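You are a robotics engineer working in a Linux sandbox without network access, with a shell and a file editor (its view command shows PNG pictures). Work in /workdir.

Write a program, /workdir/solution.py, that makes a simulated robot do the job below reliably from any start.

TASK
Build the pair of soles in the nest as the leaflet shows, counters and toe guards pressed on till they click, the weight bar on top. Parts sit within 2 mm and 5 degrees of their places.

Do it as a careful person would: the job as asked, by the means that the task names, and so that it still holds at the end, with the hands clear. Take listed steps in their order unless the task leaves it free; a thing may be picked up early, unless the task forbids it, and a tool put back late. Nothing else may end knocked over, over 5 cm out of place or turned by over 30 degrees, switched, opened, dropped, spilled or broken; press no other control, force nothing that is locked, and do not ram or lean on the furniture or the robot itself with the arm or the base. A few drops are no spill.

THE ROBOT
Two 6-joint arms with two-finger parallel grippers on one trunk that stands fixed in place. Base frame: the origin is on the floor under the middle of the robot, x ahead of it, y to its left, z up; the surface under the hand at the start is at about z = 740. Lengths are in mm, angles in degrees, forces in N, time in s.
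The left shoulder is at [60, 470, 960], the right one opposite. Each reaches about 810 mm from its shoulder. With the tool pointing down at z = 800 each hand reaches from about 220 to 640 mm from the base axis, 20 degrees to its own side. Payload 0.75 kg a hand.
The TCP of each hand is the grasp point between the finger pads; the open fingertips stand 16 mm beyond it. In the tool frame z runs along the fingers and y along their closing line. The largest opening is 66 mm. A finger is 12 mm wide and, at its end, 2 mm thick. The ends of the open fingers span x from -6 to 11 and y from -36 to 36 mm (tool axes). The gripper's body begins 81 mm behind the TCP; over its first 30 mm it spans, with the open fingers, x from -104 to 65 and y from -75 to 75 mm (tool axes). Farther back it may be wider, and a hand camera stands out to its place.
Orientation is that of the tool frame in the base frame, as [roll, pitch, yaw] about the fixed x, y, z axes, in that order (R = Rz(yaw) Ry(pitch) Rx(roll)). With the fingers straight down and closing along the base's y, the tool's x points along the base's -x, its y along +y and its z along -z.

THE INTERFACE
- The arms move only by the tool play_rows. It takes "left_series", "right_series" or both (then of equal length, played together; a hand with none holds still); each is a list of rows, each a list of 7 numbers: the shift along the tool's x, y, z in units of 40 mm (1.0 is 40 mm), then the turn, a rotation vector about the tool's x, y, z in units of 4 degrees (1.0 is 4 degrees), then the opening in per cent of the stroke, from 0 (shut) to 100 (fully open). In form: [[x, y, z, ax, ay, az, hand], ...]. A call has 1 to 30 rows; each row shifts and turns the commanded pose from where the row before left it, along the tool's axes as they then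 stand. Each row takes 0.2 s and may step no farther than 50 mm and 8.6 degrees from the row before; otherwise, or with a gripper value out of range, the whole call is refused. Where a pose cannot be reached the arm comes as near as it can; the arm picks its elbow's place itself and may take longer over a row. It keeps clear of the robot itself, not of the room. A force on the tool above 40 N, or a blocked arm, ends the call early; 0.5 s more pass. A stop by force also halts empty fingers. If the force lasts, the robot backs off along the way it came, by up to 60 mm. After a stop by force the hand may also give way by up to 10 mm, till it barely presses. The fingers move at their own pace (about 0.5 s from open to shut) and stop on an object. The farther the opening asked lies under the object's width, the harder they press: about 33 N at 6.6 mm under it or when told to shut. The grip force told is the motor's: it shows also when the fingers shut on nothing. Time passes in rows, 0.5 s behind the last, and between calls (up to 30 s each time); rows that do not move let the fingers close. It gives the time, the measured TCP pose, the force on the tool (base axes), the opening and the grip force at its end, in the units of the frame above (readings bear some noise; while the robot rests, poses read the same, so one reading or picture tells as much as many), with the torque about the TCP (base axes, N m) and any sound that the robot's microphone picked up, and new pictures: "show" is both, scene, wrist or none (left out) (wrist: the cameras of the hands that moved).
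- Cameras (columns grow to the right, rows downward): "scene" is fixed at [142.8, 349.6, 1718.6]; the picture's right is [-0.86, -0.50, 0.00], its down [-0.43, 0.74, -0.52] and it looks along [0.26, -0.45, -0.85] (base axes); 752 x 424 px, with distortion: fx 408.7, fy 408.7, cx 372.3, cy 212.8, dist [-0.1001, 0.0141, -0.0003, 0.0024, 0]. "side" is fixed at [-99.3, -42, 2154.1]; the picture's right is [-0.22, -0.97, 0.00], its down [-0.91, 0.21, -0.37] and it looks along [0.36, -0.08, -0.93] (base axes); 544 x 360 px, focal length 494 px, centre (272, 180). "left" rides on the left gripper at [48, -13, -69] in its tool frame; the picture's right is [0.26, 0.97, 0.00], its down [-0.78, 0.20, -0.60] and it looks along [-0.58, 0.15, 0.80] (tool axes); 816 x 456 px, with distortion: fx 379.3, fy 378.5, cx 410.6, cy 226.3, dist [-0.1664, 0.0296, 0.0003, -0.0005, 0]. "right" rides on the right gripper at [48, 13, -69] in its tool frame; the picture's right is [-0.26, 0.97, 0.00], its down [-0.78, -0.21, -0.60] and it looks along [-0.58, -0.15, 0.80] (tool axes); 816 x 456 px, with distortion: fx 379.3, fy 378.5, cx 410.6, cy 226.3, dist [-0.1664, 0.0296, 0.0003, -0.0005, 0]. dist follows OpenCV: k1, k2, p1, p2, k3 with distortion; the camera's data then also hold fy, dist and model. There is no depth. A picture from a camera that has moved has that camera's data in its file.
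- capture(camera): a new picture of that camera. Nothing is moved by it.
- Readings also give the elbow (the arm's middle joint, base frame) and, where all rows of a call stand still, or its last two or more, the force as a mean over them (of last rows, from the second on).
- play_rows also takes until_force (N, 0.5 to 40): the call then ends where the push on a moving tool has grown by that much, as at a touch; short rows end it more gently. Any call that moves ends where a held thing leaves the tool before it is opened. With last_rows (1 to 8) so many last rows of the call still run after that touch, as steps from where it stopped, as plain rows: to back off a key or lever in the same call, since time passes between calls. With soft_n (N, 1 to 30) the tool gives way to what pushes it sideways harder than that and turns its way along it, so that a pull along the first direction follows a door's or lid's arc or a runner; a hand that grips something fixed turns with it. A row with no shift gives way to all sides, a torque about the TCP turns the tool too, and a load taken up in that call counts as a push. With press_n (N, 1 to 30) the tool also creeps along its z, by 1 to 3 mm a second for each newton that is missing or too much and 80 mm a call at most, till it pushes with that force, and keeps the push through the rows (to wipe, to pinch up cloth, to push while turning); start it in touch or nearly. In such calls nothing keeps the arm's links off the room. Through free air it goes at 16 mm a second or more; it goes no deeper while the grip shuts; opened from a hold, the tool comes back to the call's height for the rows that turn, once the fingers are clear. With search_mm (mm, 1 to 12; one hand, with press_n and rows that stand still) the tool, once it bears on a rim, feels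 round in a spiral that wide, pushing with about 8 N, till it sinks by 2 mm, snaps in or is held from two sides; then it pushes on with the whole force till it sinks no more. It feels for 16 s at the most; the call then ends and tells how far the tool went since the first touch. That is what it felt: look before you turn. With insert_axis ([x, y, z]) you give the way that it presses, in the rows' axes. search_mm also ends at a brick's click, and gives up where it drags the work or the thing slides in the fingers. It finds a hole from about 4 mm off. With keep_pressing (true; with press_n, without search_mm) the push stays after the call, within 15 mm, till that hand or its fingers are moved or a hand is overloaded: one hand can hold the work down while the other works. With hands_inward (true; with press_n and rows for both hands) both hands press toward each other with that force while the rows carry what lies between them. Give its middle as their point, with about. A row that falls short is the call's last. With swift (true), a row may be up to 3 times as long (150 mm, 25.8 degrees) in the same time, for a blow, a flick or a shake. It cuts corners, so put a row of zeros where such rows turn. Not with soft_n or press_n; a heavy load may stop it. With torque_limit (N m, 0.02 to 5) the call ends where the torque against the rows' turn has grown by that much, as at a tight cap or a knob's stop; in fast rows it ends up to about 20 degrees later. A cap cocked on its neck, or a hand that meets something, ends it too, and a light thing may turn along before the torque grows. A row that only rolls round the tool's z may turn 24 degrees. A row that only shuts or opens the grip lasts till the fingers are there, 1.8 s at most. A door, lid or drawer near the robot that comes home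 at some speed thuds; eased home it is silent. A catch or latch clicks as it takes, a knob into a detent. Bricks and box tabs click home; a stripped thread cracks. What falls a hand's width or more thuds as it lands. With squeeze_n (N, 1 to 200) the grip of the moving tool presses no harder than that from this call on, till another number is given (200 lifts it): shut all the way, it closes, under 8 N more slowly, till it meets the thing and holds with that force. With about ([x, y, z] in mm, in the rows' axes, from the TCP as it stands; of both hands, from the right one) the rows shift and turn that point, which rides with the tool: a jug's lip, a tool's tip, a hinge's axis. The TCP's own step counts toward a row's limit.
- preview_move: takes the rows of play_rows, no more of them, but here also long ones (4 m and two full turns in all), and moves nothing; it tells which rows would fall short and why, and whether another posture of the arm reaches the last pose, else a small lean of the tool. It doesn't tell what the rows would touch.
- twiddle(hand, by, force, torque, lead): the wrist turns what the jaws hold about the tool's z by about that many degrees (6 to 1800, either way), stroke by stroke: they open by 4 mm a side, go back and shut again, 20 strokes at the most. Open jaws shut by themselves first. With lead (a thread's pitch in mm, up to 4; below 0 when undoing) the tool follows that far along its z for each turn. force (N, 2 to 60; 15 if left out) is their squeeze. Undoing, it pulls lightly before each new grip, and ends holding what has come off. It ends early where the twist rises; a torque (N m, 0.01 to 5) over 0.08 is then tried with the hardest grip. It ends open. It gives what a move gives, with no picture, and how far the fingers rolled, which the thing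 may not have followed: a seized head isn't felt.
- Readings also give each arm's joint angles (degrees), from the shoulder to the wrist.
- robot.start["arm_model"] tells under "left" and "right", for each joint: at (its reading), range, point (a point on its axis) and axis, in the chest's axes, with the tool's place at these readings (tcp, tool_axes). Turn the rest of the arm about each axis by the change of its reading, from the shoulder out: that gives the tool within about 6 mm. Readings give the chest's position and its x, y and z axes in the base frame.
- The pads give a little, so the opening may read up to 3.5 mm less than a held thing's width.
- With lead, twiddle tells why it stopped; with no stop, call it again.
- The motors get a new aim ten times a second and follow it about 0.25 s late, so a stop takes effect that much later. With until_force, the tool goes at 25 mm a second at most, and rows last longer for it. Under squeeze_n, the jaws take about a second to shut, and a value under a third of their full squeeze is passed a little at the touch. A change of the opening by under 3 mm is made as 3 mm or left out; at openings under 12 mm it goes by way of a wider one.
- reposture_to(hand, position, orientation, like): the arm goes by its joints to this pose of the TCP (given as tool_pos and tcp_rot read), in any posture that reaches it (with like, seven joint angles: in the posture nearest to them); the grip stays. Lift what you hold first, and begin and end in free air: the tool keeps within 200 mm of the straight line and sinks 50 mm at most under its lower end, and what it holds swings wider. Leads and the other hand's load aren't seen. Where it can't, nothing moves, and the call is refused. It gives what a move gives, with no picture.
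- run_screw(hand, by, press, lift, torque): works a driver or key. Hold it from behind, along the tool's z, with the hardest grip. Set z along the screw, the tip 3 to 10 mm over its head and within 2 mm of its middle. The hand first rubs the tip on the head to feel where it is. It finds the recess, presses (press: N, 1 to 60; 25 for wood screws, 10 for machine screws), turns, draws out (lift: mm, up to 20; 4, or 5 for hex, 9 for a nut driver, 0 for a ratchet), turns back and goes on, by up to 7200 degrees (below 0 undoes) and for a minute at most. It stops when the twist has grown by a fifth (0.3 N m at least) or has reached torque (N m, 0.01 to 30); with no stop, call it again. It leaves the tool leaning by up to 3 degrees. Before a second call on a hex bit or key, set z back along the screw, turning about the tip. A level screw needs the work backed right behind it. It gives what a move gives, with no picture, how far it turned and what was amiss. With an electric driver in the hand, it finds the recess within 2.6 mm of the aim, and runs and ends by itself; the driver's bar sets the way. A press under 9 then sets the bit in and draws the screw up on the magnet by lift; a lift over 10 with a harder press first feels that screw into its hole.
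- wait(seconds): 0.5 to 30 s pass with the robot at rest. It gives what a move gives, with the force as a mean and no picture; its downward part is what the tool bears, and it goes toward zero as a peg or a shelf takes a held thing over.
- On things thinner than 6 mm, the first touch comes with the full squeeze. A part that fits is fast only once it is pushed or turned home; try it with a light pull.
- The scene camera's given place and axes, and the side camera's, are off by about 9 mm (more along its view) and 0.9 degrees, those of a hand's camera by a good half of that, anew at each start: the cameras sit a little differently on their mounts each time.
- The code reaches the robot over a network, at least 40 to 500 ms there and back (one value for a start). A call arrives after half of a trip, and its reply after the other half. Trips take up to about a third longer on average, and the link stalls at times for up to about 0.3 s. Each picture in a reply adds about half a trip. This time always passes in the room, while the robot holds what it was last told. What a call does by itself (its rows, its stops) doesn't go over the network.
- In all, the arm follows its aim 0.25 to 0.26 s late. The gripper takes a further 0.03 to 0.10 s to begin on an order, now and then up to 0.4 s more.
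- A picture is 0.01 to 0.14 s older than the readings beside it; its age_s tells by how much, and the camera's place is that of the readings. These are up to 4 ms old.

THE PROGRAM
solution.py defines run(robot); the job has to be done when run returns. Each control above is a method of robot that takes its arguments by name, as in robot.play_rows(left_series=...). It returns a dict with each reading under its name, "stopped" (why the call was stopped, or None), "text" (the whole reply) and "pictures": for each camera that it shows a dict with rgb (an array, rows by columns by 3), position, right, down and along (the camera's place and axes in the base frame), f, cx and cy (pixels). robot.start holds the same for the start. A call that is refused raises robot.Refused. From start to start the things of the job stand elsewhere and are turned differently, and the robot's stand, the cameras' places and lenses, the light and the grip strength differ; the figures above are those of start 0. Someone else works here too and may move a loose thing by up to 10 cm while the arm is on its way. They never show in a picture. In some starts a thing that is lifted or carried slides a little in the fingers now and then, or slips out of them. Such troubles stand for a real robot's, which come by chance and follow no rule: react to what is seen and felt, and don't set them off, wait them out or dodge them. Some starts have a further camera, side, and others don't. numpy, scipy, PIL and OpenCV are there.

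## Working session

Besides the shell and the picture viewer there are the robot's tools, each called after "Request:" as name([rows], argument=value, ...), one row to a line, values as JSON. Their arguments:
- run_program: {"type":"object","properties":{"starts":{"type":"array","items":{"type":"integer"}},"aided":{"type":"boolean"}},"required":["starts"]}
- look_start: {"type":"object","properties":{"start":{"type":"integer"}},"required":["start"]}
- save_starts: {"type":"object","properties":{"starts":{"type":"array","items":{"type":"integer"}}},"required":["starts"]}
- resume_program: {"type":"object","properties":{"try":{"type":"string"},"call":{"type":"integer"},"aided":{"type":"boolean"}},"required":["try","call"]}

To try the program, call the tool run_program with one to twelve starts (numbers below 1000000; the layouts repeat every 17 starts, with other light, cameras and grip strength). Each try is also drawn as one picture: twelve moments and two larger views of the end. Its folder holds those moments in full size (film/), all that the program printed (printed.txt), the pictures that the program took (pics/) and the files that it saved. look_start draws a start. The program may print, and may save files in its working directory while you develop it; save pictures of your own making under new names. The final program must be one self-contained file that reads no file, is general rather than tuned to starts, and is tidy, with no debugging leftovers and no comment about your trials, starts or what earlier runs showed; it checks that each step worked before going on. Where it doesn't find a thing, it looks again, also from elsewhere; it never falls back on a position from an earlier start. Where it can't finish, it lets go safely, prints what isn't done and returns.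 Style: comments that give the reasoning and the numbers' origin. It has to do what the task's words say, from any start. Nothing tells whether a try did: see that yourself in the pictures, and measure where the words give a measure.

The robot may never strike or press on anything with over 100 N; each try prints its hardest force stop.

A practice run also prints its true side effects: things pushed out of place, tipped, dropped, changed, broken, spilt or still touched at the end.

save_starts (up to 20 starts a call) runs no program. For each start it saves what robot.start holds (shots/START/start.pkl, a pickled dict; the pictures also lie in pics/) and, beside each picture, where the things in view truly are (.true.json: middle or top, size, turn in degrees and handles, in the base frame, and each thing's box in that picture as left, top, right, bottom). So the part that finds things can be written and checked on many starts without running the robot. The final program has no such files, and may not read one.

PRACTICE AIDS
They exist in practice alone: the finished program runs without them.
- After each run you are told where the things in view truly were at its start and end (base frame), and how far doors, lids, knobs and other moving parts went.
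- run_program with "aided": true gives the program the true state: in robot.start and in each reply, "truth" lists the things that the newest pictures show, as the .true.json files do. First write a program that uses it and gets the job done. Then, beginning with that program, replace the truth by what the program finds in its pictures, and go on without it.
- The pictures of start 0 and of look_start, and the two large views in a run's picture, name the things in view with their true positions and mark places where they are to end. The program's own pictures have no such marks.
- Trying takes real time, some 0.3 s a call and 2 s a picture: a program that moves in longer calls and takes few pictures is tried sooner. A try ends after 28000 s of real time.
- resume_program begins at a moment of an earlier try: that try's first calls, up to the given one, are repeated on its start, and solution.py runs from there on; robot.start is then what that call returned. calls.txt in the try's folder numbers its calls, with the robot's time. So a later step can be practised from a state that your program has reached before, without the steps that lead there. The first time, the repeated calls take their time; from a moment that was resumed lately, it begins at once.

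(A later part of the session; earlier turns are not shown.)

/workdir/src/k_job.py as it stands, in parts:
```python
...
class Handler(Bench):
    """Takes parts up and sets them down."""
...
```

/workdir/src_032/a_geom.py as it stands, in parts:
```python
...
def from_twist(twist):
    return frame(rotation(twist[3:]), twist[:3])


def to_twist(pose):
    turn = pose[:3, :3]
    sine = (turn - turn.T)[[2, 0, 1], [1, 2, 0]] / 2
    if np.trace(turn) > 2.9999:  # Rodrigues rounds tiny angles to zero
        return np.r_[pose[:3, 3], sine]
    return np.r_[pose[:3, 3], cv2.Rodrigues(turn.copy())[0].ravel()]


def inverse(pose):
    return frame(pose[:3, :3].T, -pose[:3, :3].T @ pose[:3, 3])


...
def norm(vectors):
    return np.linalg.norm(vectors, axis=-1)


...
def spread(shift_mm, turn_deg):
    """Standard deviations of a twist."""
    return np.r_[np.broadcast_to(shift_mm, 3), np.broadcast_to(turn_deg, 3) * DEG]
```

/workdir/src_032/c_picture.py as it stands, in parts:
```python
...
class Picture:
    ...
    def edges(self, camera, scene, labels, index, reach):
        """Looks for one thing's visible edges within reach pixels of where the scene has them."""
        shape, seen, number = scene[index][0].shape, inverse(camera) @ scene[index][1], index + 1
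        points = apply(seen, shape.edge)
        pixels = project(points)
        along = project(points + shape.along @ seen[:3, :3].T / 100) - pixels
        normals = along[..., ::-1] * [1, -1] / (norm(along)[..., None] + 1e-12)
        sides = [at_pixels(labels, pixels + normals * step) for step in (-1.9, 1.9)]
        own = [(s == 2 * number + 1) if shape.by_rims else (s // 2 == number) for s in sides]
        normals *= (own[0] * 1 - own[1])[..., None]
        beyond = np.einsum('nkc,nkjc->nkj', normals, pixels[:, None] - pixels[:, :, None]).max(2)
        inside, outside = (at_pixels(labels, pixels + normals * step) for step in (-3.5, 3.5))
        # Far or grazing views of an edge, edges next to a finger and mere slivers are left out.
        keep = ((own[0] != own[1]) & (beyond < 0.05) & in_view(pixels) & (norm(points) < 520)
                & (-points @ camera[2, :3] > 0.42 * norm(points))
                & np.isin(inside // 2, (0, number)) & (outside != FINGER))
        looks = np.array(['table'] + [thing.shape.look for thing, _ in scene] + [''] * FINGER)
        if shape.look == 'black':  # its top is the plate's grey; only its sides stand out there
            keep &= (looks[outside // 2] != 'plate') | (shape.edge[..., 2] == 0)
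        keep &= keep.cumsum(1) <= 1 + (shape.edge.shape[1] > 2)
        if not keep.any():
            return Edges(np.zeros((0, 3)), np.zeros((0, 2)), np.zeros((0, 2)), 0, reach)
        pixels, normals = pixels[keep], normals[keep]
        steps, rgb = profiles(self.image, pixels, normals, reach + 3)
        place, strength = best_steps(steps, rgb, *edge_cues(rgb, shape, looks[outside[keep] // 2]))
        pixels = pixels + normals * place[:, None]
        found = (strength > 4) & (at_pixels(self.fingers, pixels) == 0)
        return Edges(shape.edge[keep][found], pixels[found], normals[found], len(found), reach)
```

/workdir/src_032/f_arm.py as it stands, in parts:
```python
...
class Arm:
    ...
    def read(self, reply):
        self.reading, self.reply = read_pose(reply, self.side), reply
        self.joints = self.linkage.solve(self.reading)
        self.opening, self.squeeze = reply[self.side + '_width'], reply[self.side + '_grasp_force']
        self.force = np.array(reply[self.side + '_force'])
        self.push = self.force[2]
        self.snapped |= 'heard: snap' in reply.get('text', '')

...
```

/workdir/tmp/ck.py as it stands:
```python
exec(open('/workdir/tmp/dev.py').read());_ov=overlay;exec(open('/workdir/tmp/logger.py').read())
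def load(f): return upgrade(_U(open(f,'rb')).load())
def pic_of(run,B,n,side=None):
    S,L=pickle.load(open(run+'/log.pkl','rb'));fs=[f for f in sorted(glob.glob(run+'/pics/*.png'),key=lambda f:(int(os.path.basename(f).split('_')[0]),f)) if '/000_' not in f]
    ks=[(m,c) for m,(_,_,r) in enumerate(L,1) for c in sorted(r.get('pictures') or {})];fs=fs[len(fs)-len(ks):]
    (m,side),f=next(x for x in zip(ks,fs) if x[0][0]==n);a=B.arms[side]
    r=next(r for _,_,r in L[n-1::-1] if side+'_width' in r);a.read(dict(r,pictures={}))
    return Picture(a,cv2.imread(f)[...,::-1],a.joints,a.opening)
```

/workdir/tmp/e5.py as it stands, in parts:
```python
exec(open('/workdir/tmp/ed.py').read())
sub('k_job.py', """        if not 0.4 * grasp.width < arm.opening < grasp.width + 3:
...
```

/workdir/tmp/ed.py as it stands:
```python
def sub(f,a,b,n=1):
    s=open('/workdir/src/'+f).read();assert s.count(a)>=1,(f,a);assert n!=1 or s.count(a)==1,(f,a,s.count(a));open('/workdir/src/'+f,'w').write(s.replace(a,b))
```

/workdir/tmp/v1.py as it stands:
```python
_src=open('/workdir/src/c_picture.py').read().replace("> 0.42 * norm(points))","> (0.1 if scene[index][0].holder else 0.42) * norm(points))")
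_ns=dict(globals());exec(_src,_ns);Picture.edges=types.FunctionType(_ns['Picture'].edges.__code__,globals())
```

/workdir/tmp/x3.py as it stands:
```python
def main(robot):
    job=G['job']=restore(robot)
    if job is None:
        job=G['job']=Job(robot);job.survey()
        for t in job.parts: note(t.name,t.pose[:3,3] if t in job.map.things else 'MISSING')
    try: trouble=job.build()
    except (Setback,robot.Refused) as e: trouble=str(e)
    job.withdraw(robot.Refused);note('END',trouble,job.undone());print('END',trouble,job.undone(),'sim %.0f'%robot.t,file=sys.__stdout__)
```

View /workdir/tmp/a.png

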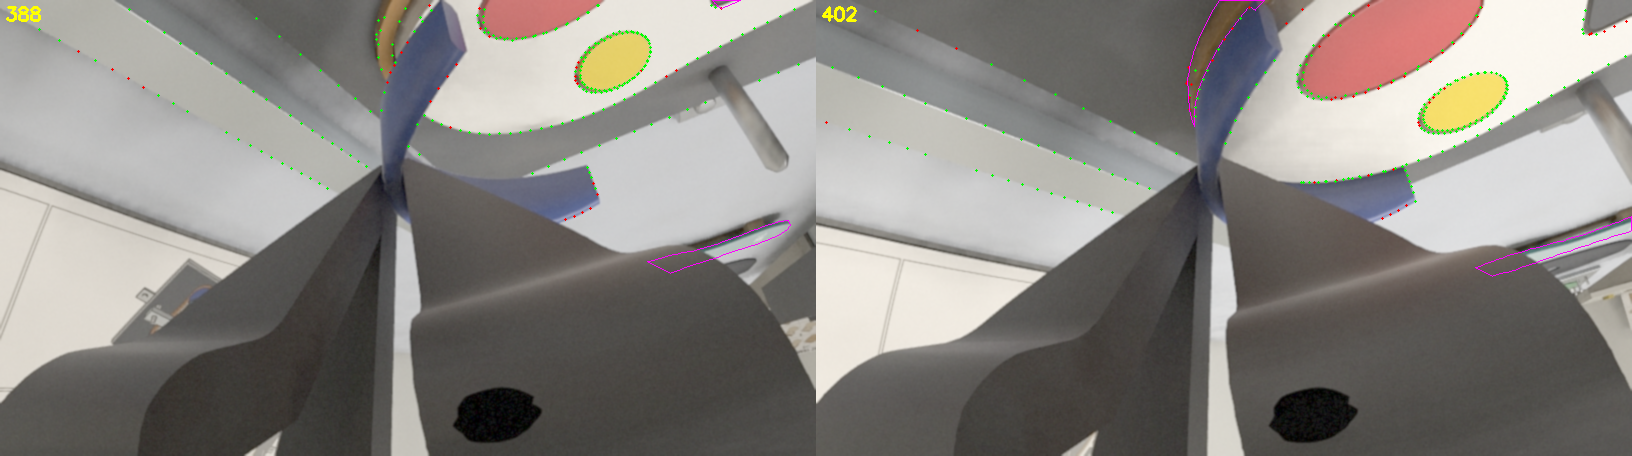

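```bash
cd /workdir; cat > tmp/v2.py <<'EOF'
exec(open('/workdir/tmp/v1.py').read())
def enter_held(self, thing, arm, grasp, found):
    off = to_twist(found @ grasp.hand) * [1, 0, 1, 0, 1, 0]
    thing.grasp = grasp
    self.map.put(thing, from_twist(off) @ inverse(grasp.hand), spread((1, 1, 1), 3), arm)
Handler.enter_held=enter_held
EOF
export OMP_NUM_THREADS=1 OPENBLAS_NUM_THREADS=1
(python tmp/w8.py > tmp/r0.txt 2>&1; python tmp/w8.py tmp/v1.py > tmp/r1.txt 2>&1) & python tmp/w8.py tmp/v2.py > tmp/r2.txt 2>&1; wait; paste <(cut -c1-100 tmp/r0.txt | sed 's/END.*//') <(sed 's/^[^(]*//' tmp/r2.txt) | sed 's/  */ /g'; tail -1 tmp/r1.txt;tail -1 tmp/r2.txt
```

```text
18 toe l r -28.0 (22, 32) down [-0.11 0.27 1.68 0.9 0.29 -0.29] 	(47, 57) down [-0.12 -0.08 3.65 2.92 -0.43 -0.58] END -0.18 -4.2
18 toe r r 0.0 (21, 21) down [ 0.68 0.15 1.05 -0.18 0.23 0.11] 	(21, 21) down [ 0.71 0.3 1.12 -0.29 0.3 0.5 ] END 0.19 1.02
18 hee l l 10.0 (39, 50) down [ 0.75 -1.03 1.3 -0.06 -0.07 0.26] 	(40, 50) down [ 0.74 -1.02 1.29 0.02 -0.1 0.3 ] END -0.52 -0.58
18 hee r r -10.0 (42, 48) down [ 0.16 0.92 1.53 0.48 -0.23 0.2 ] 	(44, 50) down [ 0.19 0.85 1.63 0.43 -0.23 0.29] END 0.59 1.46
22 toe l r -28.0 (33, 43) down [ 0.36 1.08 2.19 0.58 0.08 -0.72] 	(28, 42) down [ 0.24 0.96 1.9 0.16 0.05 -0.91] END 0.25 -2.43
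22 toe r r 10.0 (47, 55) down [ 0.49 0.54 1.23 -0. -0.18 0.26] 	(47, 55) down [ 0.52 0.54 1.3 0.02 -0.2 0.24] END 0.27 -0.07
22 hee l l -20.0 (44, 49) down [ 0.92 -0.67 1.41 -0.77 -0.37 -0.11] 	(44, 48) down [ 0.97 -0.57 1.51 -0.64 -0.4 -0.14] END -0.26 -0.08
22 hee r r 0.0 (42, 46) down [ 0.46 0.9 2.02 0.1 -0.48 0.61] 	(40, 44) down [ 0.54 0.87 1.84 0.09 -0.51 0.56] END 0.5 0.16
23 toe l l -20.0 (20, 20) down [ 0.16 -0.14 1.49 -0.59 0.19 0.11] 	(19, 19) down [ 0.16 -0.08 1.33 -0.81 0. 0.65] END -0.67 -1.08
23 toe r r 28.0 (24, 32) down [-0.4 -0.08 0.11 0.37 -0.28 -1.06] 	(27, 33) down [-0.62 0.09 -0.65 0.61 0.36 -0.99] END 0.19 0.83
23 hee l l 0.0 (36, 45) down [ 0.09 -0.29 1.93 0.44 -0.15 -0.63] 	(34, 44) down [ 0.15 -0.26 1.91 0.48 -0.22 -0.66] END 0.45 0.46
23 hee r r -10.0 (35, 36) down [ 0.36 0.97 1.15 -0.09 -0.72 0.23] 	(36, 38) down [ 0.43 1. 1.21 -0.08 -0.6 0.06] END 0.25 -0.54
25 toe l l -28.0 (26, 28) down [ 0.03 0.17 1.87 -0.31 0.24 -0.35] 	(28, 28) down [-0.11 0.42 2.13 -0.11 0.36 -0.39] END -0.47 0.33
25 toe r r 0.0 (29, 32) down [ 0.23 0.64 1.83 0.24 -0.12 -0.42] 	(28, 31) down [ 0.2 0.6 1.72 0.36 -0.46 -0.53] END -0.51 -0.23
25 hee l l 0.0 (30, 38) down [ 0.15 0.07 1.42 -0.24 -0.02 -0.34] 	(31, 39) down [ 0.22 0.13 1.28 -0.11 -0.09 -0.29] END -0.51 0.11
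25 hee r r 20.0 (33, 41) down [ 0.47 0.42 1.25 0.58 -0.06 0.32] 	(33, 41) down [ 0.44 0.4 1.16 0.61 -0.03 0.34] END -0.41 1.63
28 toe l l -20.0 (29, 29) down [ 0.68 -0.84 1.59 -0.05 0.29 -0.03] 	(28, 28) down [ 0.65 -0.76 1.81 -0.25 0.24 0.07] END 0.96 0.11
28 toe r r -10.0 (43, 45) down [ 1.42 1.03 1.6 0.58 -0.24 -0.19] 	(44, 46) down [ 1.43 1.05 1.76 0.62 -0.11 -0.33] END 0.62 -0.97
28 hee r r 0.0 (35, 46) down [ 0.22 0.35 1.09 0.13 -0.26 0.38] 	(37, 48) down [ 0.15 0.32 0.95 0.18 -0.25 0.46] END 0.36 0.4
30 toe l r -35.0 (20, 20) down [ 0.87 0.07 1.36 0.07 0.03 -0.53] 	(19, 21) down [ 0.83 -0.2 1.87 0.59 0.02 -0.62] END -0.29 -0.54
30 toe r r 0.0 (18, 18) down [ 0.7 1.35 1.46 0.51 -0.28 0.21] 	(17, 17) down [ 0.65 1.44 1.8 0.23 -0.06 0.89] END -0.04 -0.36
30 hee l l 0.0 (31, 43) down [-0.12 -0.87 3.14 -0.29 0.04 0.38] 	(30, 40) down [-0.09 -0.87 3.07 -0.12 -0.08 0.16] END 0.78 -0.19
30 hee r r 0.0 (33, 36) down [-0.72 -0.64 0.85 0.45 0.35 0.56] 	(32, 36) down [-0.6 -0.66 0.84 0.36 0.41 0.31] END -0.26 0.19
32 toe l r -20.0 (21, 21) down [-0.13 1.44 1.62 -0.04 0.2 1.05] 	(18, 18) down [-0.14 1.12 2.38 0.52 0.2 0.92] END 0.37 2.16
32 toe r r -20.0 (24, 24) down [ 0.12 -0.06 1.47 -0.07 -0.11 0.58] 	(24, 24) down [ 0.04 -0.07 1.34 -0.25 0.27 0.62] END 0.14 -0.07
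32 hee l l 10.0 (34, 44) down [ 0.09 0.28 1.44 -0.04 -0.33 0.12] 	(34, 41) down [-0.04 0.41 1.24 0.25 -0.45 -0.18] END -0.01 0.29
32 hee r r 0.0 (32, 38) down [ 0.35 0.31 0.9 -0.39 -0.32 -0.03] 	(33, 39) down [ 0.38 0.31 0.95 -0.36 -0.39 -0.06] END -0.35 -0.3
33 toe l l -28.0 (34, 38) down [ 1.53 -0.47 1.41 0.19 -0.24 -0.3 ] 	(50, 58) down [ 1.85 -0.27 3.52 -2.3 -1.12 0.13] END -0.64 0.81
33 toe r l 28.0 (40, 50) down [-0.1 0.99 1.75 -0.91 -0.92 1.63] 	(37, 51) down [-0.23 1.05 1.13 -1.03 -0.7 2.14] END -0.94 -1.77
33 hee l l -28.0 (48, 53) down [-0.25 -0.89 1.45 -0.15 -0.12 -0.16] 	(49, 55) down [-0.26 -0.93 1.49 -0.13 -0.12 -0.12] END -0.51 -0.4
33 hee r r 0.0 (50, 50) down [-0.97 2.08 0.77 0.8 -0.54 0.34] 	(50, 50) down [-0.97 2.05 0.74 0.73 -0.49 0.34] END 0.16 0.99
34 toe l r -28.0 (34, 36) down [ 1.04 -0.23 1.96 0.32 -0.42 -0.23] 	(35, 37) down [ 1.01 -0.43 2.36 0.49 -0.26 0.1 ] END 0.29 -0.62
34 toe r r -20.0 (31, 31) down [-0.08 -0.39 1.28 0.5 0.08 -0.04] 	(32, 32) down [-0.14 -0.54 1.47 0.5 0.08 -0.06] END 0.49 0.15
34 hee l r 0.0 (48, 59) down [ 0.59 -0.06 0.17 0.03 -0.13 -0.02] 	(48, 59) down [ 0.61 -0.04 0.17 0.01 -0.1 -0.08] END -0.03 -0.18
34 hee r r -35.0 (24, 34) down [ 0.14 0.59 1.07 0.96 -0.52 -0.55] 	(28, 41) down [ 0.21 0.58 1.15 1.07 -0.8 -0.59] END 0.09 -0.28
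rms end-down 1.1655444742315328 corr 0.1487908007340143	
rms end-down 1.1564053629809283 corr 0.16607886554036105
rms end-down 1.1916182598082488 corr 0.16114991300667927
```

```bash
cd /workdir; cat > tmp/e6.py <<'EOF'
exec(open('/workdir/tmp/ed.py').read())
sub('c_picture.py', """        # Far or grazing views of an edge, edges next to a finger and mere slivers are left out.
""", """        # Far or grazing views of an edge, edges next to a finger and mere slivers are left out;
        # but a held wall's far end tells its tilt, and a leaning camera sees that nearly level.
        steepness = 0.1 if shape.look == 'blue' and scene[index][0].holder else 0.42
""")
sub('c_picture.py', "> 0.42 * norm(points))", "> steepness * norm(points))")
EOF
python tmp/e6.py; ONLY="18 toe guard left" python tmp/w8.py; python build.py tmp/x3.py; rm -rf src_032; cp -r src src_036
```

```text
18 toe l r -28.0 (48, 58) down [ 0.05  0.33  3.41  3.08 -0.19 -0.3 ] END -0.18 -4.2
rms end-down 3.897161054837944 corr 
```

Request:
run_program(starts=[35,36,37,38,39,41,43,44,46,48])

```text
start 35: the program ran to its end; ended at 1094 s after 501 calls; force stops 0; side effects: none; picture: runs/036_start35/film.png
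truly, at the start (base frame, mm): left outsole middle [294.0, 102.0, 745.0], turned -85.0 degrees; left midsole middle [289.0, 203.0, 747.0], turned -89.0 degrees; heel cushion middle [285.0, 405.0, 744.0], turned 44.0 degrees; ball pad middle [405.0, 412.0, 744.0], turned 168.0 degrees; side pad middle [564.0, 300.0, 744.0], turned 109.0 degrees; shank middle [680.0, 179.0, 742.0], turned 97.0 degrees; left insole middle [307.0, 301.0, 752.0], turned -92.0 degrees; right outsole middle [341.0, -307.0, 745.0], turned -96.0 degrees; right midsole middle [283.0, -419.0, 747.0], turned -92.0 degrees; heel cushion middle [524.0, -215.0, 744.0], turned 38.0 degrees; ball pad middle [614.0, -384.0, 744.0], turned 32.0 degrees; side pad middle [438.0, -426.0, 744.0], turned -95.0 degrees; shank middle [504.0, -482.0, 744.0], turned -14.0 degrees; right insole middle [280.0, -525.0, 752.0], turned -89.0 degrees; weight bar middle [467.0, -85.0, 746.0], turned -90.0 degrees; left heel counter middle [499.0, 370.0, 757.0], turned 121.0 degrees
truly, at the end (base frame, mm): left outsole middle [321.0, -54.0, 753.0], turned -90.0 degrees; left midsole middle [321.0, -54.0, 759.0], turned -90.0 degrees; heel cushion middle [252.0, -54.0, 762.0], turned 47.0 degrees; ball pad middle [372.0, -70.0, 762.0], turned -90.0 degrees; side pad middle [362.0, -38.0, 762.0], turned 113.0 degrees; shank middle [307.0, -50.0, 764.0], turned 90.0 degrees; left insole middle [320.0, -54.0, 768.0], turned -90.0 degrees; right outsole middle [320.0, -156.0, 753.0], turned -90.0 degrees; right midsole middle [320.0, -156.0, 759.0], turned -90.0 degrees; heel cushion middle [251.0, -157.0, 762.0], turned 100.0 degrees; ball pad middle [370.0, -140.0, 762.0], turned 90.0 degrees; side pad middle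 [361.0, -171.0, 762.0], turned -94.0 degrees; shank middle [306.0, -160.0, 764.0], turned -90.0 degrees; right insole middle [319.0, -157.0, 768.0], turned -90.0 degrees; weight bar middle [320.0, -105.0, 776.0], turned -90.0 degrees; left heel counter middle [251.0, -54.0, 775.0], turned -90.0 degrees
END None [] sim 1094

start 36: the program ran to its end; ended at 961 s after 390 calls; force stops 0; side effects: none; picture: runs/036_start36/film.png
truly, at the start (base frame, mm): left outsole middle [368.0, 104.0, 745.0], turned -78.0 degrees; left midsole middle [359.0, 221.0, 747.0], turned -95.0 degrees; heel cushion middle [621.0, 342.0, 744.0], turned 2.0 degrees; ball pad middle [577.0, 89.0, 744.0], turned 71.0 degrees; side pad middle [662.0, 150.0, 744.0], turned 7.0 degrees; shank middle [317.0, 369.0, 742.0], turned 77.0 degrees; left insole middle [343.0, 313.0, 752.0], turned -90.0 degrees; right outsole middle [332.0, -317.0, 745.0], turned -99.0 degrees; right midsole middle [327.0, -429.0, 747.0], turned -91.0 degrees; heel cushion middle [609.0, -442.0, 744.0], turned -138.0 degrees; ball pad middle [475.0, -418.0, 744.0], turned -166.0 degrees; side pad middle [518.0, -414.0, 744.0], turned 105.0 degrees; shank middle [591.0, -236.0, 742.0], turned 99.0 degrees; right insole middle [338.0, -524.0, 752.0], turned -94.0 degrees; weight bar middle [515.0, -159.0, 746.0], turned -92.0 degrees; left heel counter middle [732.0, 164.0, 757.0], turned -174.0 degrees
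truly, at the end (base frame, mm): left outsole middle [370.0, -54.0, 753.0], turned -90.0 degrees; left midsole middle [370.0, -54.0, 759.0], turned -90.0 degrees; heel cushion middle [301.0, -54.0, 762.0], turned -28.0 degrees; ball pad middle [420.0, -71.0, 762.0], turned -91.0 degrees; side pad middle [411.0, -38.0, 762.0], turned 6.0 degrees; shank middle [357.0, -50.0, 764.0], turned 90.0 degrees; left insole middle [343.0, 313.0, 752.0], turned -90.0 degrees; right outsole middle [370.0, -155.0, 753.0], turned -89.0 degrees; right midsole middle [370.0, -156.0, 759.0], turned -89.0 degrees; heel cushion middle [301.0, -156.0, 762.0], turned -138.0 degrees; ball pad middle [420.0, -139.0, 762.0], turned -89.0 degrees; side pad middle [411.0, -171.0, 762.0], turned 103.0 degrees; shank middle [356.0, -160.0, 764.0], turned 91.0 degrees; right insole middle [338.0, -524.0, 752.0], turned -94.0 degrees; weight bar middle [515.0, -159.0, 746.0], turned -92.0 degrees; left heel counter middle [776.0, 194.0, 757.0], turned -171.0 degrees
END no arm can take the left heel counter ['left heel counter', 'right heel counter', 'left insole', 'right insole', 'weight bar'] sim 961

start 37: the program ran to its end; ended at 1564 s after 587 calls; force stops 0; side effects: none; picture: runs/036_start37/film.png
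truly, at the start (base frame, mm): left outsole middle [285.0, 105.0, 745.0], turned -79.0 degrees; left midsole middle [265.0, 224.0, 747.0], turned -87.0 degrees; heel cushion middle [587.0, 152.0, 744.0], turned 161.0 degrees; ball pad middle [446.0, 226.0, 744.0], turned 48.0 degrees; side pad middle [485.0, 173.0, 744.0], turned 102.0 degrees; shank middle [435.0, 157.0, 742.0], turned 13.0 degrees; left insole middle [262.0, 339.0, 752.0], turned -90.0 degrees; right outsole middle [305.0, -317.0, 745.0], turned -85.0 degrees; right midsole middle [289.0, -436.0, 747.0], turned -88.0 degrees; heel cushion middle [460.0, -540.0, 744.0], turned 160.0 degrees; ball pad middle [616.0, -368.0, 744.0], turned 119.0 degrees; side pad middle [576.0, -426.0, 744.0], turned 14.0 degrees; shank middle [341.0, -262.0, 751.0], turned -131.0 degrees; right insole middle [293.0, -523.0, 752.0], turned -90.0 degrees; weight bar middle [470.0, -105.0, 746.0], turned -90.0 degrees; left heel counter middle [654.0, 245.0, 757.0], turned -55.0 degrees
truly, at the end (base frame, mm): left outsole middle [320.0, -55.0, 753.0], turned -90.0 degrees; left midsole middle [320.0, -55.0, 759.0], turned -90.0 degrees; heel cushion middle [251.0, -56.0, 762.0], turned 43.0 degrees; ball pad middle [370.0, -71.0, 762.0], turned 90.0 degrees; side pad middle [360.0, -40.0, 762.0], turned 102.0 degrees; shank middle [306.0, -51.0, 764.0], turned -90.0 degrees; left insole middle [319.0, -55.0, 768.0], turned -90.0 degrees; right outsole middle [321.0, -155.0, 753.0], turned -89.0 degrees; right midsole middle [321.0, -155.0, 759.0], turned -89.0 degrees; heel cushion middle [253.0, -156.0, 762.0], turned 161.0 degrees; ball pad middle [371.0, -138.0, 762.0], turned 90.0 degrees; side pad middle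 [363.0, -170.0, 762.0], turned 15.0 degrees; shank middle [308.0, -159.0, 764.0], turned 91.0 degrees; right insole middle [321.0, -155.0, 768.0], turned -89.0 degrees; weight bar middle [320.0, -105.0, 776.0], turned -90.0 degrees; left heel counter middle [250.0, -55.0, 775.0], turned -92.0 degrees
END None [] sim 1564

start 38: the program ran to its end; ended at 1173 s after 529 calls; force stops 0; side effects: none; picture: runs/036_start38/film.png
truly, at the start (base frame, mm): left outsole middle [313.0, 212.0, 745.0], turned -87.0 degrees; left midsole middle [262.0, 309.0, 747.0], turned -93.0 degrees; heel cushion middle [523.0, 161.0, 744.0], turned -32.0 degrees; ball pad middle [389.0, 470.0, 744.0], turned -174.0 degrees; side pad middle [449.0, 483.0, 744.0], turned -106.0 degrees; shank middle [558.0, 457.0, 742.0], turned 179.0 degrees; left insole middle [268.0, 410.0, 752.0], turned -88.0 degrees; right outsole middle [308.0, -232.0, 745.0], turned -88.0 degrees; right midsole middle [294.0, -325.0, 747.0], turned -90.0 degrees; heel cushion middle [547.0, -144.0, 744.0], turned 165.0 degrees; ball pad middle [572.0, -330.0, 744.0], turned 64.0 degrees; side pad middle [561.0, -256.0, 744.0], turned -76.0 degrees; shank middle [305.0, -204.0, 750.0], turned -124.0 degrees; right insole middle [290.0, -425.0, 752.0], turned -92.0 degrees; weight bar middle [470.0, -5.0, 746.0], turned -90.0 degrees; left heel counter middle [486.0, 275.0, 757.0], turned 146.0 degrees
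truly, at the end (base frame, mm): left outsole middle [321.0, 45.0, 753.0], turned -90.0 degrees; left midsole middle [321.0, 45.0, 759.0], turned -90.0 degrees; heel cushion middle [252.0, 43.0, 762.0], turned -118.0 degrees; shank middle [307.0, 48.0, 764.0], turned 90.0 degrees; left insole middle [320.0, 44.0, 768.0], turned -90.0 degrees; right outsole middle [320.0, -54.0, 753.0], turned -90.0 degrees; right midsole middle [320.0, -54.0, 759.0], turned -90.0 degrees; heel cushion middle [251.0, -54.0, 762.0], turned -110.0 degrees; ball pad middle [371.0, -37.0, 762.0], turned 89.0 degrees; side pad middle [362.0, -69.0, 762.0], turned -77.0 degrees; shank middle [307.0, -57.0, 764.0], turned -90.0 degrees; right insole middle [320.0, -54.0, 768.0], turned -90.0 degrees; weight bar middle [320.0, -4.0, 776.0], turned -90.0 degrees; left heel counter middle [251.0, 45.0, 775.0], turned -91.0 degrees; left toe guard middle [402.0, 45.0, 769.0], turned -90.0 degrees; right heel counter middle [250.0, -55.0, 775.0], turned -89.0 degrees
END None [] sim 1173

start 39: the program ran to its end; ended at 1150 s after 526 calls; force stops 0; side effects: none; picture: runs/036_start39/film.png
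truly, at the start (base frame, mm): left outsole middle [326.0, 109.0, 745.0], turned -94.0 degrees; left midsole middle [308.0, 215.0, 747.0], turned -89.0 degrees; heel cushion middle [504.0, 153.0, 744.0], turned -175.0 degrees; ball pad middle [652.0, 151.0, 744.0], turned 55.0 degrees; side pad middle [554.0, 178.0, 744.0], turned -125.0 degrees; shank middle [559.0, 405.0, 742.0], turned 171.0 degrees; left insole middle [368.0, 345.0, 752.0], turned -76.0 degrees; right outsole middle [299.0, -326.0, 745.0], turned -85.0 degrees; right midsole middle [291.0, -436.0, 747.0], turned -92.0 degrees; heel cushion middle [490.0, -398.0, 744.0], turned 14.0 degrees; ball pad middle [622.0, -486.0, 744.0], turned 57.0 degrees; side pad middle [442.0, -489.0, 744.0], turned 168.0 degrees; shank middle [545.0, -498.0, 742.0], turned 178.0 degrees; right insole middle [294.0, -523.0, 752.0], turned -90.0 degrees; weight bar middle [470.0, -105.0, 746.0], turned -90.0 degrees; left heel counter middle [530.0, 81.0, 757.0], turned 1.0 degrees
truly, at the end (base frame, mm): left outsole middle [320.0, -55.0, 753.0], turned -90.0 degrees; left midsole middle [319.0, -55.0, 759.0], turned -90.0 degrees; heel cushion middle [251.0, -56.0, 762.0], turned 123.0 degrees; ball pad middle [369.0, -72.0, 762.0], turned -91.0 degrees; shank middle [305.0, -51.0, 764.0], turned 90.0 degrees; left insole middle [320.0, -56.0, 768.0], turned -90.0 degrees; right outsole middle [320.0, -155.0, 753.0], turned -89.0 degrees; right midsole middle [320.0, -155.0, 759.0], turned -89.0 degrees; heel cushion middle [252.0, -156.0, 762.0], turned 15.0 degrees; ball pad middle [370.0, -137.0, 762.0], turned 91.0 degrees; side pad middle [362.0, -169.0, 762.0], turned 167.0 degrees; shank middle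 [307.0, -159.0, 764.0], turned 91.0 degrees; right insole middle [319.0, -155.0, 768.0], turned -89.0 degrees; weight bar middle [320.0, -105.0, 776.0], turned -90.0 degrees; left heel counter middle [250.0, -55.0, 775.0], turned -90.0 degrees; left toe guard middle [401.0, -55.0, 769.0], turned -91.0 degrees
END None [] sim 1150

start 41: the program ran to its end; ended at 1292 s after 642 calls; force stops 0; side effects: none; picture: runs/036_start41/film.png
truly, at the start (base frame, mm): left outsole middle [370.0, 170.0, 745.0], turned -92.0 degrees; left midsole middle [343.0, 265.0, 747.0], turned -90.0 degrees; heel cushion middle [526.0, 444.0, 744.0], turned -168.0 degrees; ball pad middle [582.0, 76.0, 744.0], turned 92.0 degrees; side pad middle [244.0, 459.0, 744.0], turned -6.0 degrees; shank middle [488.0, 337.0, 742.0], turned -51.0 degrees; left insole middle [333.0, 352.0, 752.0], turned -88.0 degrees; right outsole middle [322.0, -267.0, 745.0], turned -88.0 degrees; right midsole middle [416.0, -385.0, 747.0], turned -91.0 degrees; heel cushion middle [606.0, -473.0, 744.0], turned 21.0 degrees; ball pad middle [542.0, -499.0, 744.0], turned 108.0 degrees; side pad middle [576.0, -326.0, 744.0], turned -128.0 degrees; shank middle [291.0, -276.0, 746.0], turned -111.0 degrees; right insole middle [343.0, -473.0, 752.0], turned -90.0 degrees; weight bar middle [520.0, -55.0, 746.0], turned -90.0 degrees; left heel counter middle [562.0, 203.0, 757.0], turned 168.0 degrees
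truly, at the end (base frame, mm): left outsole middle [370.0, -5.0, 753.0], turned -90.0 degrees; left midsole middle [370.0, -4.0, 759.0], turned -90.0 degrees; ball pad middle [420.0, -20.0, 762.0], turned 92.0 degrees; side pad middle [411.0, 12.0, 762.0], turned 86.0 degrees; left insole middle [369.0, -4.0, 768.0], turned -89.0 degrees; right outsole middle [370.0, -106.0, 753.0], turned -89.0 degrees; right midsole middle [370.0, -106.0, 759.0], turned -89.0 degrees; heel cushion middle [301.0, -106.0, 762.0], turned 22.0 degrees; ball pad middle [421.0, -89.0, 762.0], turned 89.0 degrees; side pad middle [412.0, -121.0, 762.0], turned -128.0 degrees; shank middle [357.0, -110.0, 764.0], turned 91.0 degrees; right insole middle [370.0, -106.0, 768.0], turned -89.0 degrees; weight bar middle [370.0, -55.0, 776.0], turned -90.0 degrees; left heel counter middle [301.0, -5.0, 775.0], turned -90.0 degrees; left toe guard middle [451.0, -4.0, 769.0], turned -90.0 degrees; right heel counter middle [301.0, -106.0, 775.0], turned -89.0 degrees
END None [] sim 1292

start 43: the program ran to its end; ended at 1226 s after 579 calls; force stops 0; side effects: none; picture: runs/036_start43/film.png
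truly, at the start (base frame, mm): left outsole middle [281.0, 50.0, 745.0], turned -85.0 degrees; left midsole middle [265.0, 168.0, 747.0], turned -93.0 degrees; heel cushion middle [696.0, 138.0, 744.0], turned 33.0 degrees; ball pad middle [451.0, 235.0, 744.0], turned 175.0 degrees; side pad middle [425.0, 179.0, 744.0], turned 112.0 degrees; shank middle [603.0, 209.0, 742.0], turned -172.0 degrees; left insole middle [283.0, 283.0, 752.0], turned -86.0 degrees; right outsole middle [287.0, -373.0, 745.0], turned -87.0 degrees; right midsole middle [353.0, -478.0, 747.0], turned -92.0 degrees; heel cushion middle [575.0, -489.0, 744.0], turned -135.0 degrees; ball pad middle [620.0, -567.0, 744.0], turned 122.0 degrees; side pad middle [427.0, -579.0, 744.0], turned 156.0 degrees; shank middle [425.0, -364.0, 742.0], turned -47.0 degrees; right insole middle [298.0, -575.0, 752.0], turned -88.0 degrees; weight bar middle [467.0, -176.0, 746.0], turned -92.0 degrees; left heel counter middle [476.0, 72.0, 757.0], turned -135.0 degrees
truly, at the end (base frame, mm): left outsole middle [320.0, -105.0, 753.0], turned -90.0 degrees; left midsole middle [320.0, -106.0, 759.0], turned -90.0 degrees; heel cushion middle [252.0, -105.0, 762.0], turned 91.0 degrees; side pad middle [361.0, -90.0, 762.0], turned 113.0 degrees; shank middle [307.0, -102.0, 764.0], turned 89.0 degrees; left insole middle [320.0, -106.0, 768.0], turned -90.0 degrees; right outsole middle [320.0, -205.0, 753.0], turned -89.0 degrees; right midsole middle [320.0, -205.0, 759.0], turned -90.0 degrees; heel cushion middle [252.0, -205.0, 762.0], turned -135.0 degrees; ball pad middle [371.0, -188.0, 762.0], turned 89.0 degrees; side pad middle [362.0, -221.0, 762.0], turned 154.0 degrees; right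 insole middle [320.0, -205.0, 768.0], turned -90.0 degrees; weight bar middle [320.0, -155.0, 776.0], turned -90.0 degrees; left heel counter middle [250.0, -105.0, 775.0], turned -91.0 degrees; left toe guard middle [401.0, -105.0, 769.0], turned -91.0 degrees; right heel counter middle [251.0, -206.0, 775.0], turned -89.0 degrees
END None [] sim 1226

start 44: the program ran to its end; ended at 1261 s after 557 calls; force stops 0; side effects: none; picture: runs/036_start44/film.png
truly, at the start (base frame, mm): left outsole middle [326.0, 53.0, 745.0], turned -85.0 degrees; left midsole middle [359.0, 170.0, 747.0], turned -88.0 degrees; heel cushion middle [548.0, -127.0, 744.0], turned -97.0 degrees; ball pad middle [560.0, 94.0, 744.0], turned 28.0 degrees; side pad middle [505.0, 111.0, 744.0], turned -91.0 degrees; shank middle [623.0, 99.0, 742.0], turned 74.0 degrees; left insole middle [321.0, 259.0, 752.0], turned -90.0 degrees; right outsole middle [294.0, -377.0, 745.0], turned -90.0 degrees; right midsole middle [294.0, -479.0, 747.0], turned -91.0 degrees; heel cushion middle [430.0, -410.0, 744.0], turned -120.0 degrees; ball pad middle [542.0, -334.0, 744.0], turned 103.0 degrees; side pad middle [446.0, -514.0, 744.0], turned 28.0 degrees; shank middle [469.0, -461.0, 742.0], turned 90.0 degrees; right insole middle [294.0, -566.0, 752.0], turned -91.0 degrees; weight bar middle [468.0, -141.0, 746.0], turned -89.0 degrees; left heel counter middle [598.0, 176.0, 757.0], turned 116.0 degrees
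truly, at the end (base frame, mm): left outsole middle [321.0, -104.0, 753.0], turned -90.0 degrees; left midsole middle [321.0, -104.0, 759.0], turned -90.0 degrees; heel cushion middle [253.0, -104.0, 762.0], turned 51.0 degrees; ball pad middle [371.0, -120.0, 762.0], turned -89.0 degrees; side pad middle [363.0, -89.0, 762.0], turned -151.0 degrees; shank middle [307.0, -101.0, 764.0], turned -90.0 degrees; left insole middle [322.0, -104.0, 768.0], turned -91.0 degrees; right outsole middle [320.0, -206.0, 753.0], turned -90.0 degrees; right midsole middle [319.0, -206.0, 759.0], turned -90.0 degrees; heel cushion middle [251.0, -206.0, 762.0], turned -120.0 degrees; ball pad middle [370.0, -190.0, 762.0], turned 90.0 degrees; shank middle [306.0, -210.0, 764.0], turned 90.0 degrees; right insole middle [319.0, -206.0, 768.0], turned -90.0 degrees; weight bar middle [320.0, -155.0, 776.0], turned -90.0 degrees; left heel counter middle [252.0, -104.0, 775.0], turned -90.0 degrees; left toe guard middle [402.0, -104.0, 769.0], turned -91.0 degrees
END None [] sim 1261

start 46: the program ran to its end; ended at 1114 s after 508 calls; force stops 0; side effects: none; picture: runs/036_start46/film.png
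truly, at the start (base frame, mm): left outsole middle [335.0, 266.0, 745.0], turned -87.0 degrees; left midsole middle [359.0, 368.0, 747.0], turned -92.0 degrees; heel cushion middle [681.0, 433.0, 744.0], turned 143.0 degrees; ball pad middle [568.0, 473.0, 744.0], turned 94.0 degrees; side pad middle [507.0, 378.0, 744.0], turned -159.0 degrees; shank middle [614.0, 309.0, 742.0], turned -71.0 degrees; left insole middle [316.0, 492.0, 752.0], turned -85.0 degrees; right outsole middle [343.0, -170.0, 745.0], turned -90.0 degrees; right midsole middle [355.0, -284.0, 747.0], turned -93.0 degrees; heel cushion middle [593.0, -110.0, 744.0], turned 133.0 degrees; ball pad middle [500.0, -334.0, 744.0], turned -16.0 degrees; side pad middle [477.0, -151.0, 744.0], turned 48.0 degrees; shank middle [350.0, -111.0, 742.0], turned -133.0 degrees; right insole middle [368.0, -379.0, 752.0], turned -90.0 degrees; weight bar middle [520.0, 45.0, 746.0], turned -90.0 degrees; left heel counter middle [519.0, 247.0, 757.0], turned -157.0 degrees
truly, at the end (base frame, mm): left outsole middle [370.0, 95.0, 753.0], turned -90.0 degrees; left midsole middle [369.0, 96.0, 759.0], turned -89.0 degrees; heel cushion middle [301.0, 95.0, 762.0], turned 144.0 degrees; ball pad middle [420.0, 81.0, 762.0], turned 92.0 degrees; side pad middle [411.0, 112.0, 762.0], turned -156.0 degrees; shank middle [356.0, 100.0, 764.0], turned -89.0 degrees; left insole middle [369.0, 95.0, 768.0], turned -90.0 degrees; right outsole middle [371.0, -6.0, 753.0], turned -90.0 degrees; right midsole middle [371.0, -6.0, 759.0], turned -90.0 degrees; heel cushion middle [302.0, -6.0, 762.0], turned 104.0 degrees; ball pad middle [421.0, 11.0, 762.0], turned -90.0 degrees; side pad middle [412.0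, -22.0, 762.0], turned 51.0 degrees; shank middle [358.0, -10.0, 764.0], turned -89.0 degrees; right insole middle [370.0, -7.0, 768.0], turned -90.0 degrees; weight bar middle [370.0, 46.0, 776.0], turned -90.0 degrees; left heel counter middle [300.0, 95.0, 775.0], turned -89.0 degrees
END None [] sim 1114

start 48: the program ran to its end; ended at 1304 s after 591 calls; force stops 0; side effects: none; picture: runs/036_start48/film.png
truly, at the start (base frame, mm): left outsole middle [284.0, 22.0, 745.0], turned -91.0 degrees; left midsole middle [291.0, 122.0, 747.0], turned -94.0 degrees; heel cushion middle [561.0, 235.0, 744.0], turned 139.0 degrees; ball pad middle [528.0, -50.0, 744.0], turned 54.0 degrees; side pad middle [261.0, 324.0, 744.0], turned 68.0 degrees; shank middle [436.0, 186.0, 742.0], turned 149.0 degrees; left insole middle [293.0, 213.0, 752.0], turned -90.0 degrees; right outsole middle [310.0, -406.0, 745.0], turned -84.0 degrees; right midsole middle [309.0, -521.0, 747.0], turned -85.0 degrees; heel cushion middle [510.0, -306.0, 744.0], turned 90.0 degrees; ball pad middle [594.0, -559.0, 744.0], turned 28.0 degrees; side pad middle [456.0, -523.0, 744.0], turned 28.0 degrees; shank middle [350.0, -302.0, 754.0], turned 50.0 degrees; right insole middle [293.0, -623.0, 752.0], turned -90.0 degrees; weight bar middle [464.0, -164.0, 746.0], turned -90.0 degrees; left heel counter middle [482.0, 69.0, 757.0], turned 22.0 degrees
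truly, at the end (base frame, mm): left outsole middle [320.0, -155.0, 753.0], turned -91.0 degrees; left midsole middle [320.0, -155.0, 759.0], turned -91.0 degrees; heel cushion middle [251.0, -155.0, 762.0], turned 136.0 degrees; ball pad middle [370.0, -173.0, 762.0], turned 89.0 degrees; side pad middle [361.0, -140.0, 762.0], turned 66.0 degrees; left insole middle [320.0, -156.0, 768.0], turned -90.0 degrees; right outsole middle [321.0, -255.0, 753.0], turned -90.0 degrees; right midsole middle [322.0, -255.0, 759.0], turned -90.0 degrees; heel cushion middle [254.0, -254.0, 762.0], turned 89.0 degrees; side pad middle [364.0, -270.0, 762.0], turned 18.0 degrees; shank middle [309.0, -258.0, 764.0], turned -90.0 degrees; right insole middle [321.0, -255.0, 768.0], turned -90.0 degrees; weight bar middle [320.0, -205.0, 776.0], turned -90.0 degrees; left heel counter middle [251.0, -154.0, 775.0], turned -90.0 degrees; left toe guard middle [401.0, -155.0, 769.0], turned -91.0 degrees; right heel counter middle [252.0, -255.0, 775.0], turned -90.0 degrees
END None [] sim 1304
```

```bash
cd /workdir; ls runs/036_start48; awk '/heel counter left \[/{p=1} p{print}' runs/036_start36/out.txt | cut -c1-140 | head -70
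```

```text
calls.txt
ck
film
film.png
log.pkl
o
out.txt
pics
printed.txt
solution.py
 372   901 heel counter left [730.34 164.44 740.1 ] cost inf None None
 372   901  carry left heel counter [730.34 164.44 740.1 ] left [260.  80. 740.] 135.0
 374   912  view (0, 12) [0. 0. 0. 0. 0. 0.] [730.34 164.44 740.1 ]
 374   912   hunt left heel counter 0 False 0
 376   919   hunt left heel counter 2 [774.42 194.16 740.02] 0
 376   919 SETBACK it is not where it was
 376   919 heel counter left [774.42 194.16 740.02] cost inf None None
 376   919   hunt left heel counter 0 False 0
 377   922   hunt left heel counter 1 [774.92 193.86 740.  ] 0
 377   922 SETBACK no arm can take the left heel counter
 377   922 heel counter left [774.92 193.86 740.  ] cost inf None None
 377   922   hunt left heel counter 0 False 0
 378   925   hunt left heel counter 1 [775.07 194.02 739.99] 0
 378   925 SETBACK no arm can take the left heel counter
 378   925 heel counter left [775.07 194.02 739.99] cost inf None None
 378   925   hunt left heel counter 0 False 0
 379   928   hunt left heel counter 1 [774.02 193.92 739.99] 0
 379   928 SETBACK no arm can take the left heel counter
 379   928 heel counter left [774.02 193.92 739.99] cost inf None None
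 379   928   hunt left heel counter 0 False 0
 380   931   hunt left heel counter 1 [774.32 193.94 739.99] 0
 380   931 SETBACK no arm can take the left heel counter
 380   931 heel counter left [774.32 193.94 739.99] cost inf None None
 380   931   hunt left heel counter 0 False 0
 381   934   hunt left heel counter 1 [774.26 193.62 740.  ] 0
 381   934 SETBACK no arm can take the left heel counter
 381   934 heel counter left [774.26 193.62 740.  ] cost inf None None
 381   934   hunt left heel counter 0 False 0
 382   937   hunt left heel counter 1 [774.61 194.08 740.  ] 0
 382   937 SETBACK no arm can take the left heel counter
 382   937 heel counter left [774.61 194.08 740.  ] cost inf None None
 382   937   hunt left heel counter 0 False 0
 383   940   hunt left heel counter 1 [774.47 193.76 739.99] 0
 383   940 SETBACK no arm can take the left heel counter
 383   940 heel counter left [774.47 193.76 739.99] cost inf None None
 383   940   hunt left heel counter 0 False 0
 384   942   hunt left heel counter 1 [774.27 193.5  740.  ] 0
 384   942 SETBACK no arm can take the left heel counter
 384   942 heel counter left [774.27 193.5  740.  ] cost inf None None
 384   942   hunt left heel counter 0 False 0
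 385   945   hunt left heel counter 1 [774.31 194.11 739.98] 0
 385   945 SETBACK no arm can take the left heel counter
 385   945 heel counter left [774.31 194.11 739.98] cost inf None None
 385   945   hunt left heel counter 0 False 0
 386   948   hunt left heel counter 1 [774.21 194.15 740.01] 0
 386   948 SETBACK no arm can take the left heel counter
 386   948 heel counter left [774.21 194.15 740.01] cost inf None None
 386   948   hunt left heel counter 0 False 0
 387   951   hunt left heel counter 1 [774.65 194.18 739.98] 0
 387   951 SETBACK no arm can take the left heel counter
 387   951 heel counter left [774.65 194.18 739.98] cost inf None None
 387   951   hunt left heel counter 0 False 0
 388   954   hunt left heel counter 1 [774.36 193.99 739.99] 0
 388   954 SETBACK no arm can take the left heel counter
 388   954 heel counter left [774.36 193.99 739.99] cost inf None None
 388   954   hunt left heel counter 0 False 0
 389   956   hunt left heel counter 1 [774.32 194.06 740.  ] 0
 389   956 SETBACK no arm can take the left heel counter
 390   961 END no arm can take the left heel counter ['left heel counter', 'right heel counter', 'left insole', 'right insole', 'weight bar'
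cpu 168.00098447 sim 960.6
```

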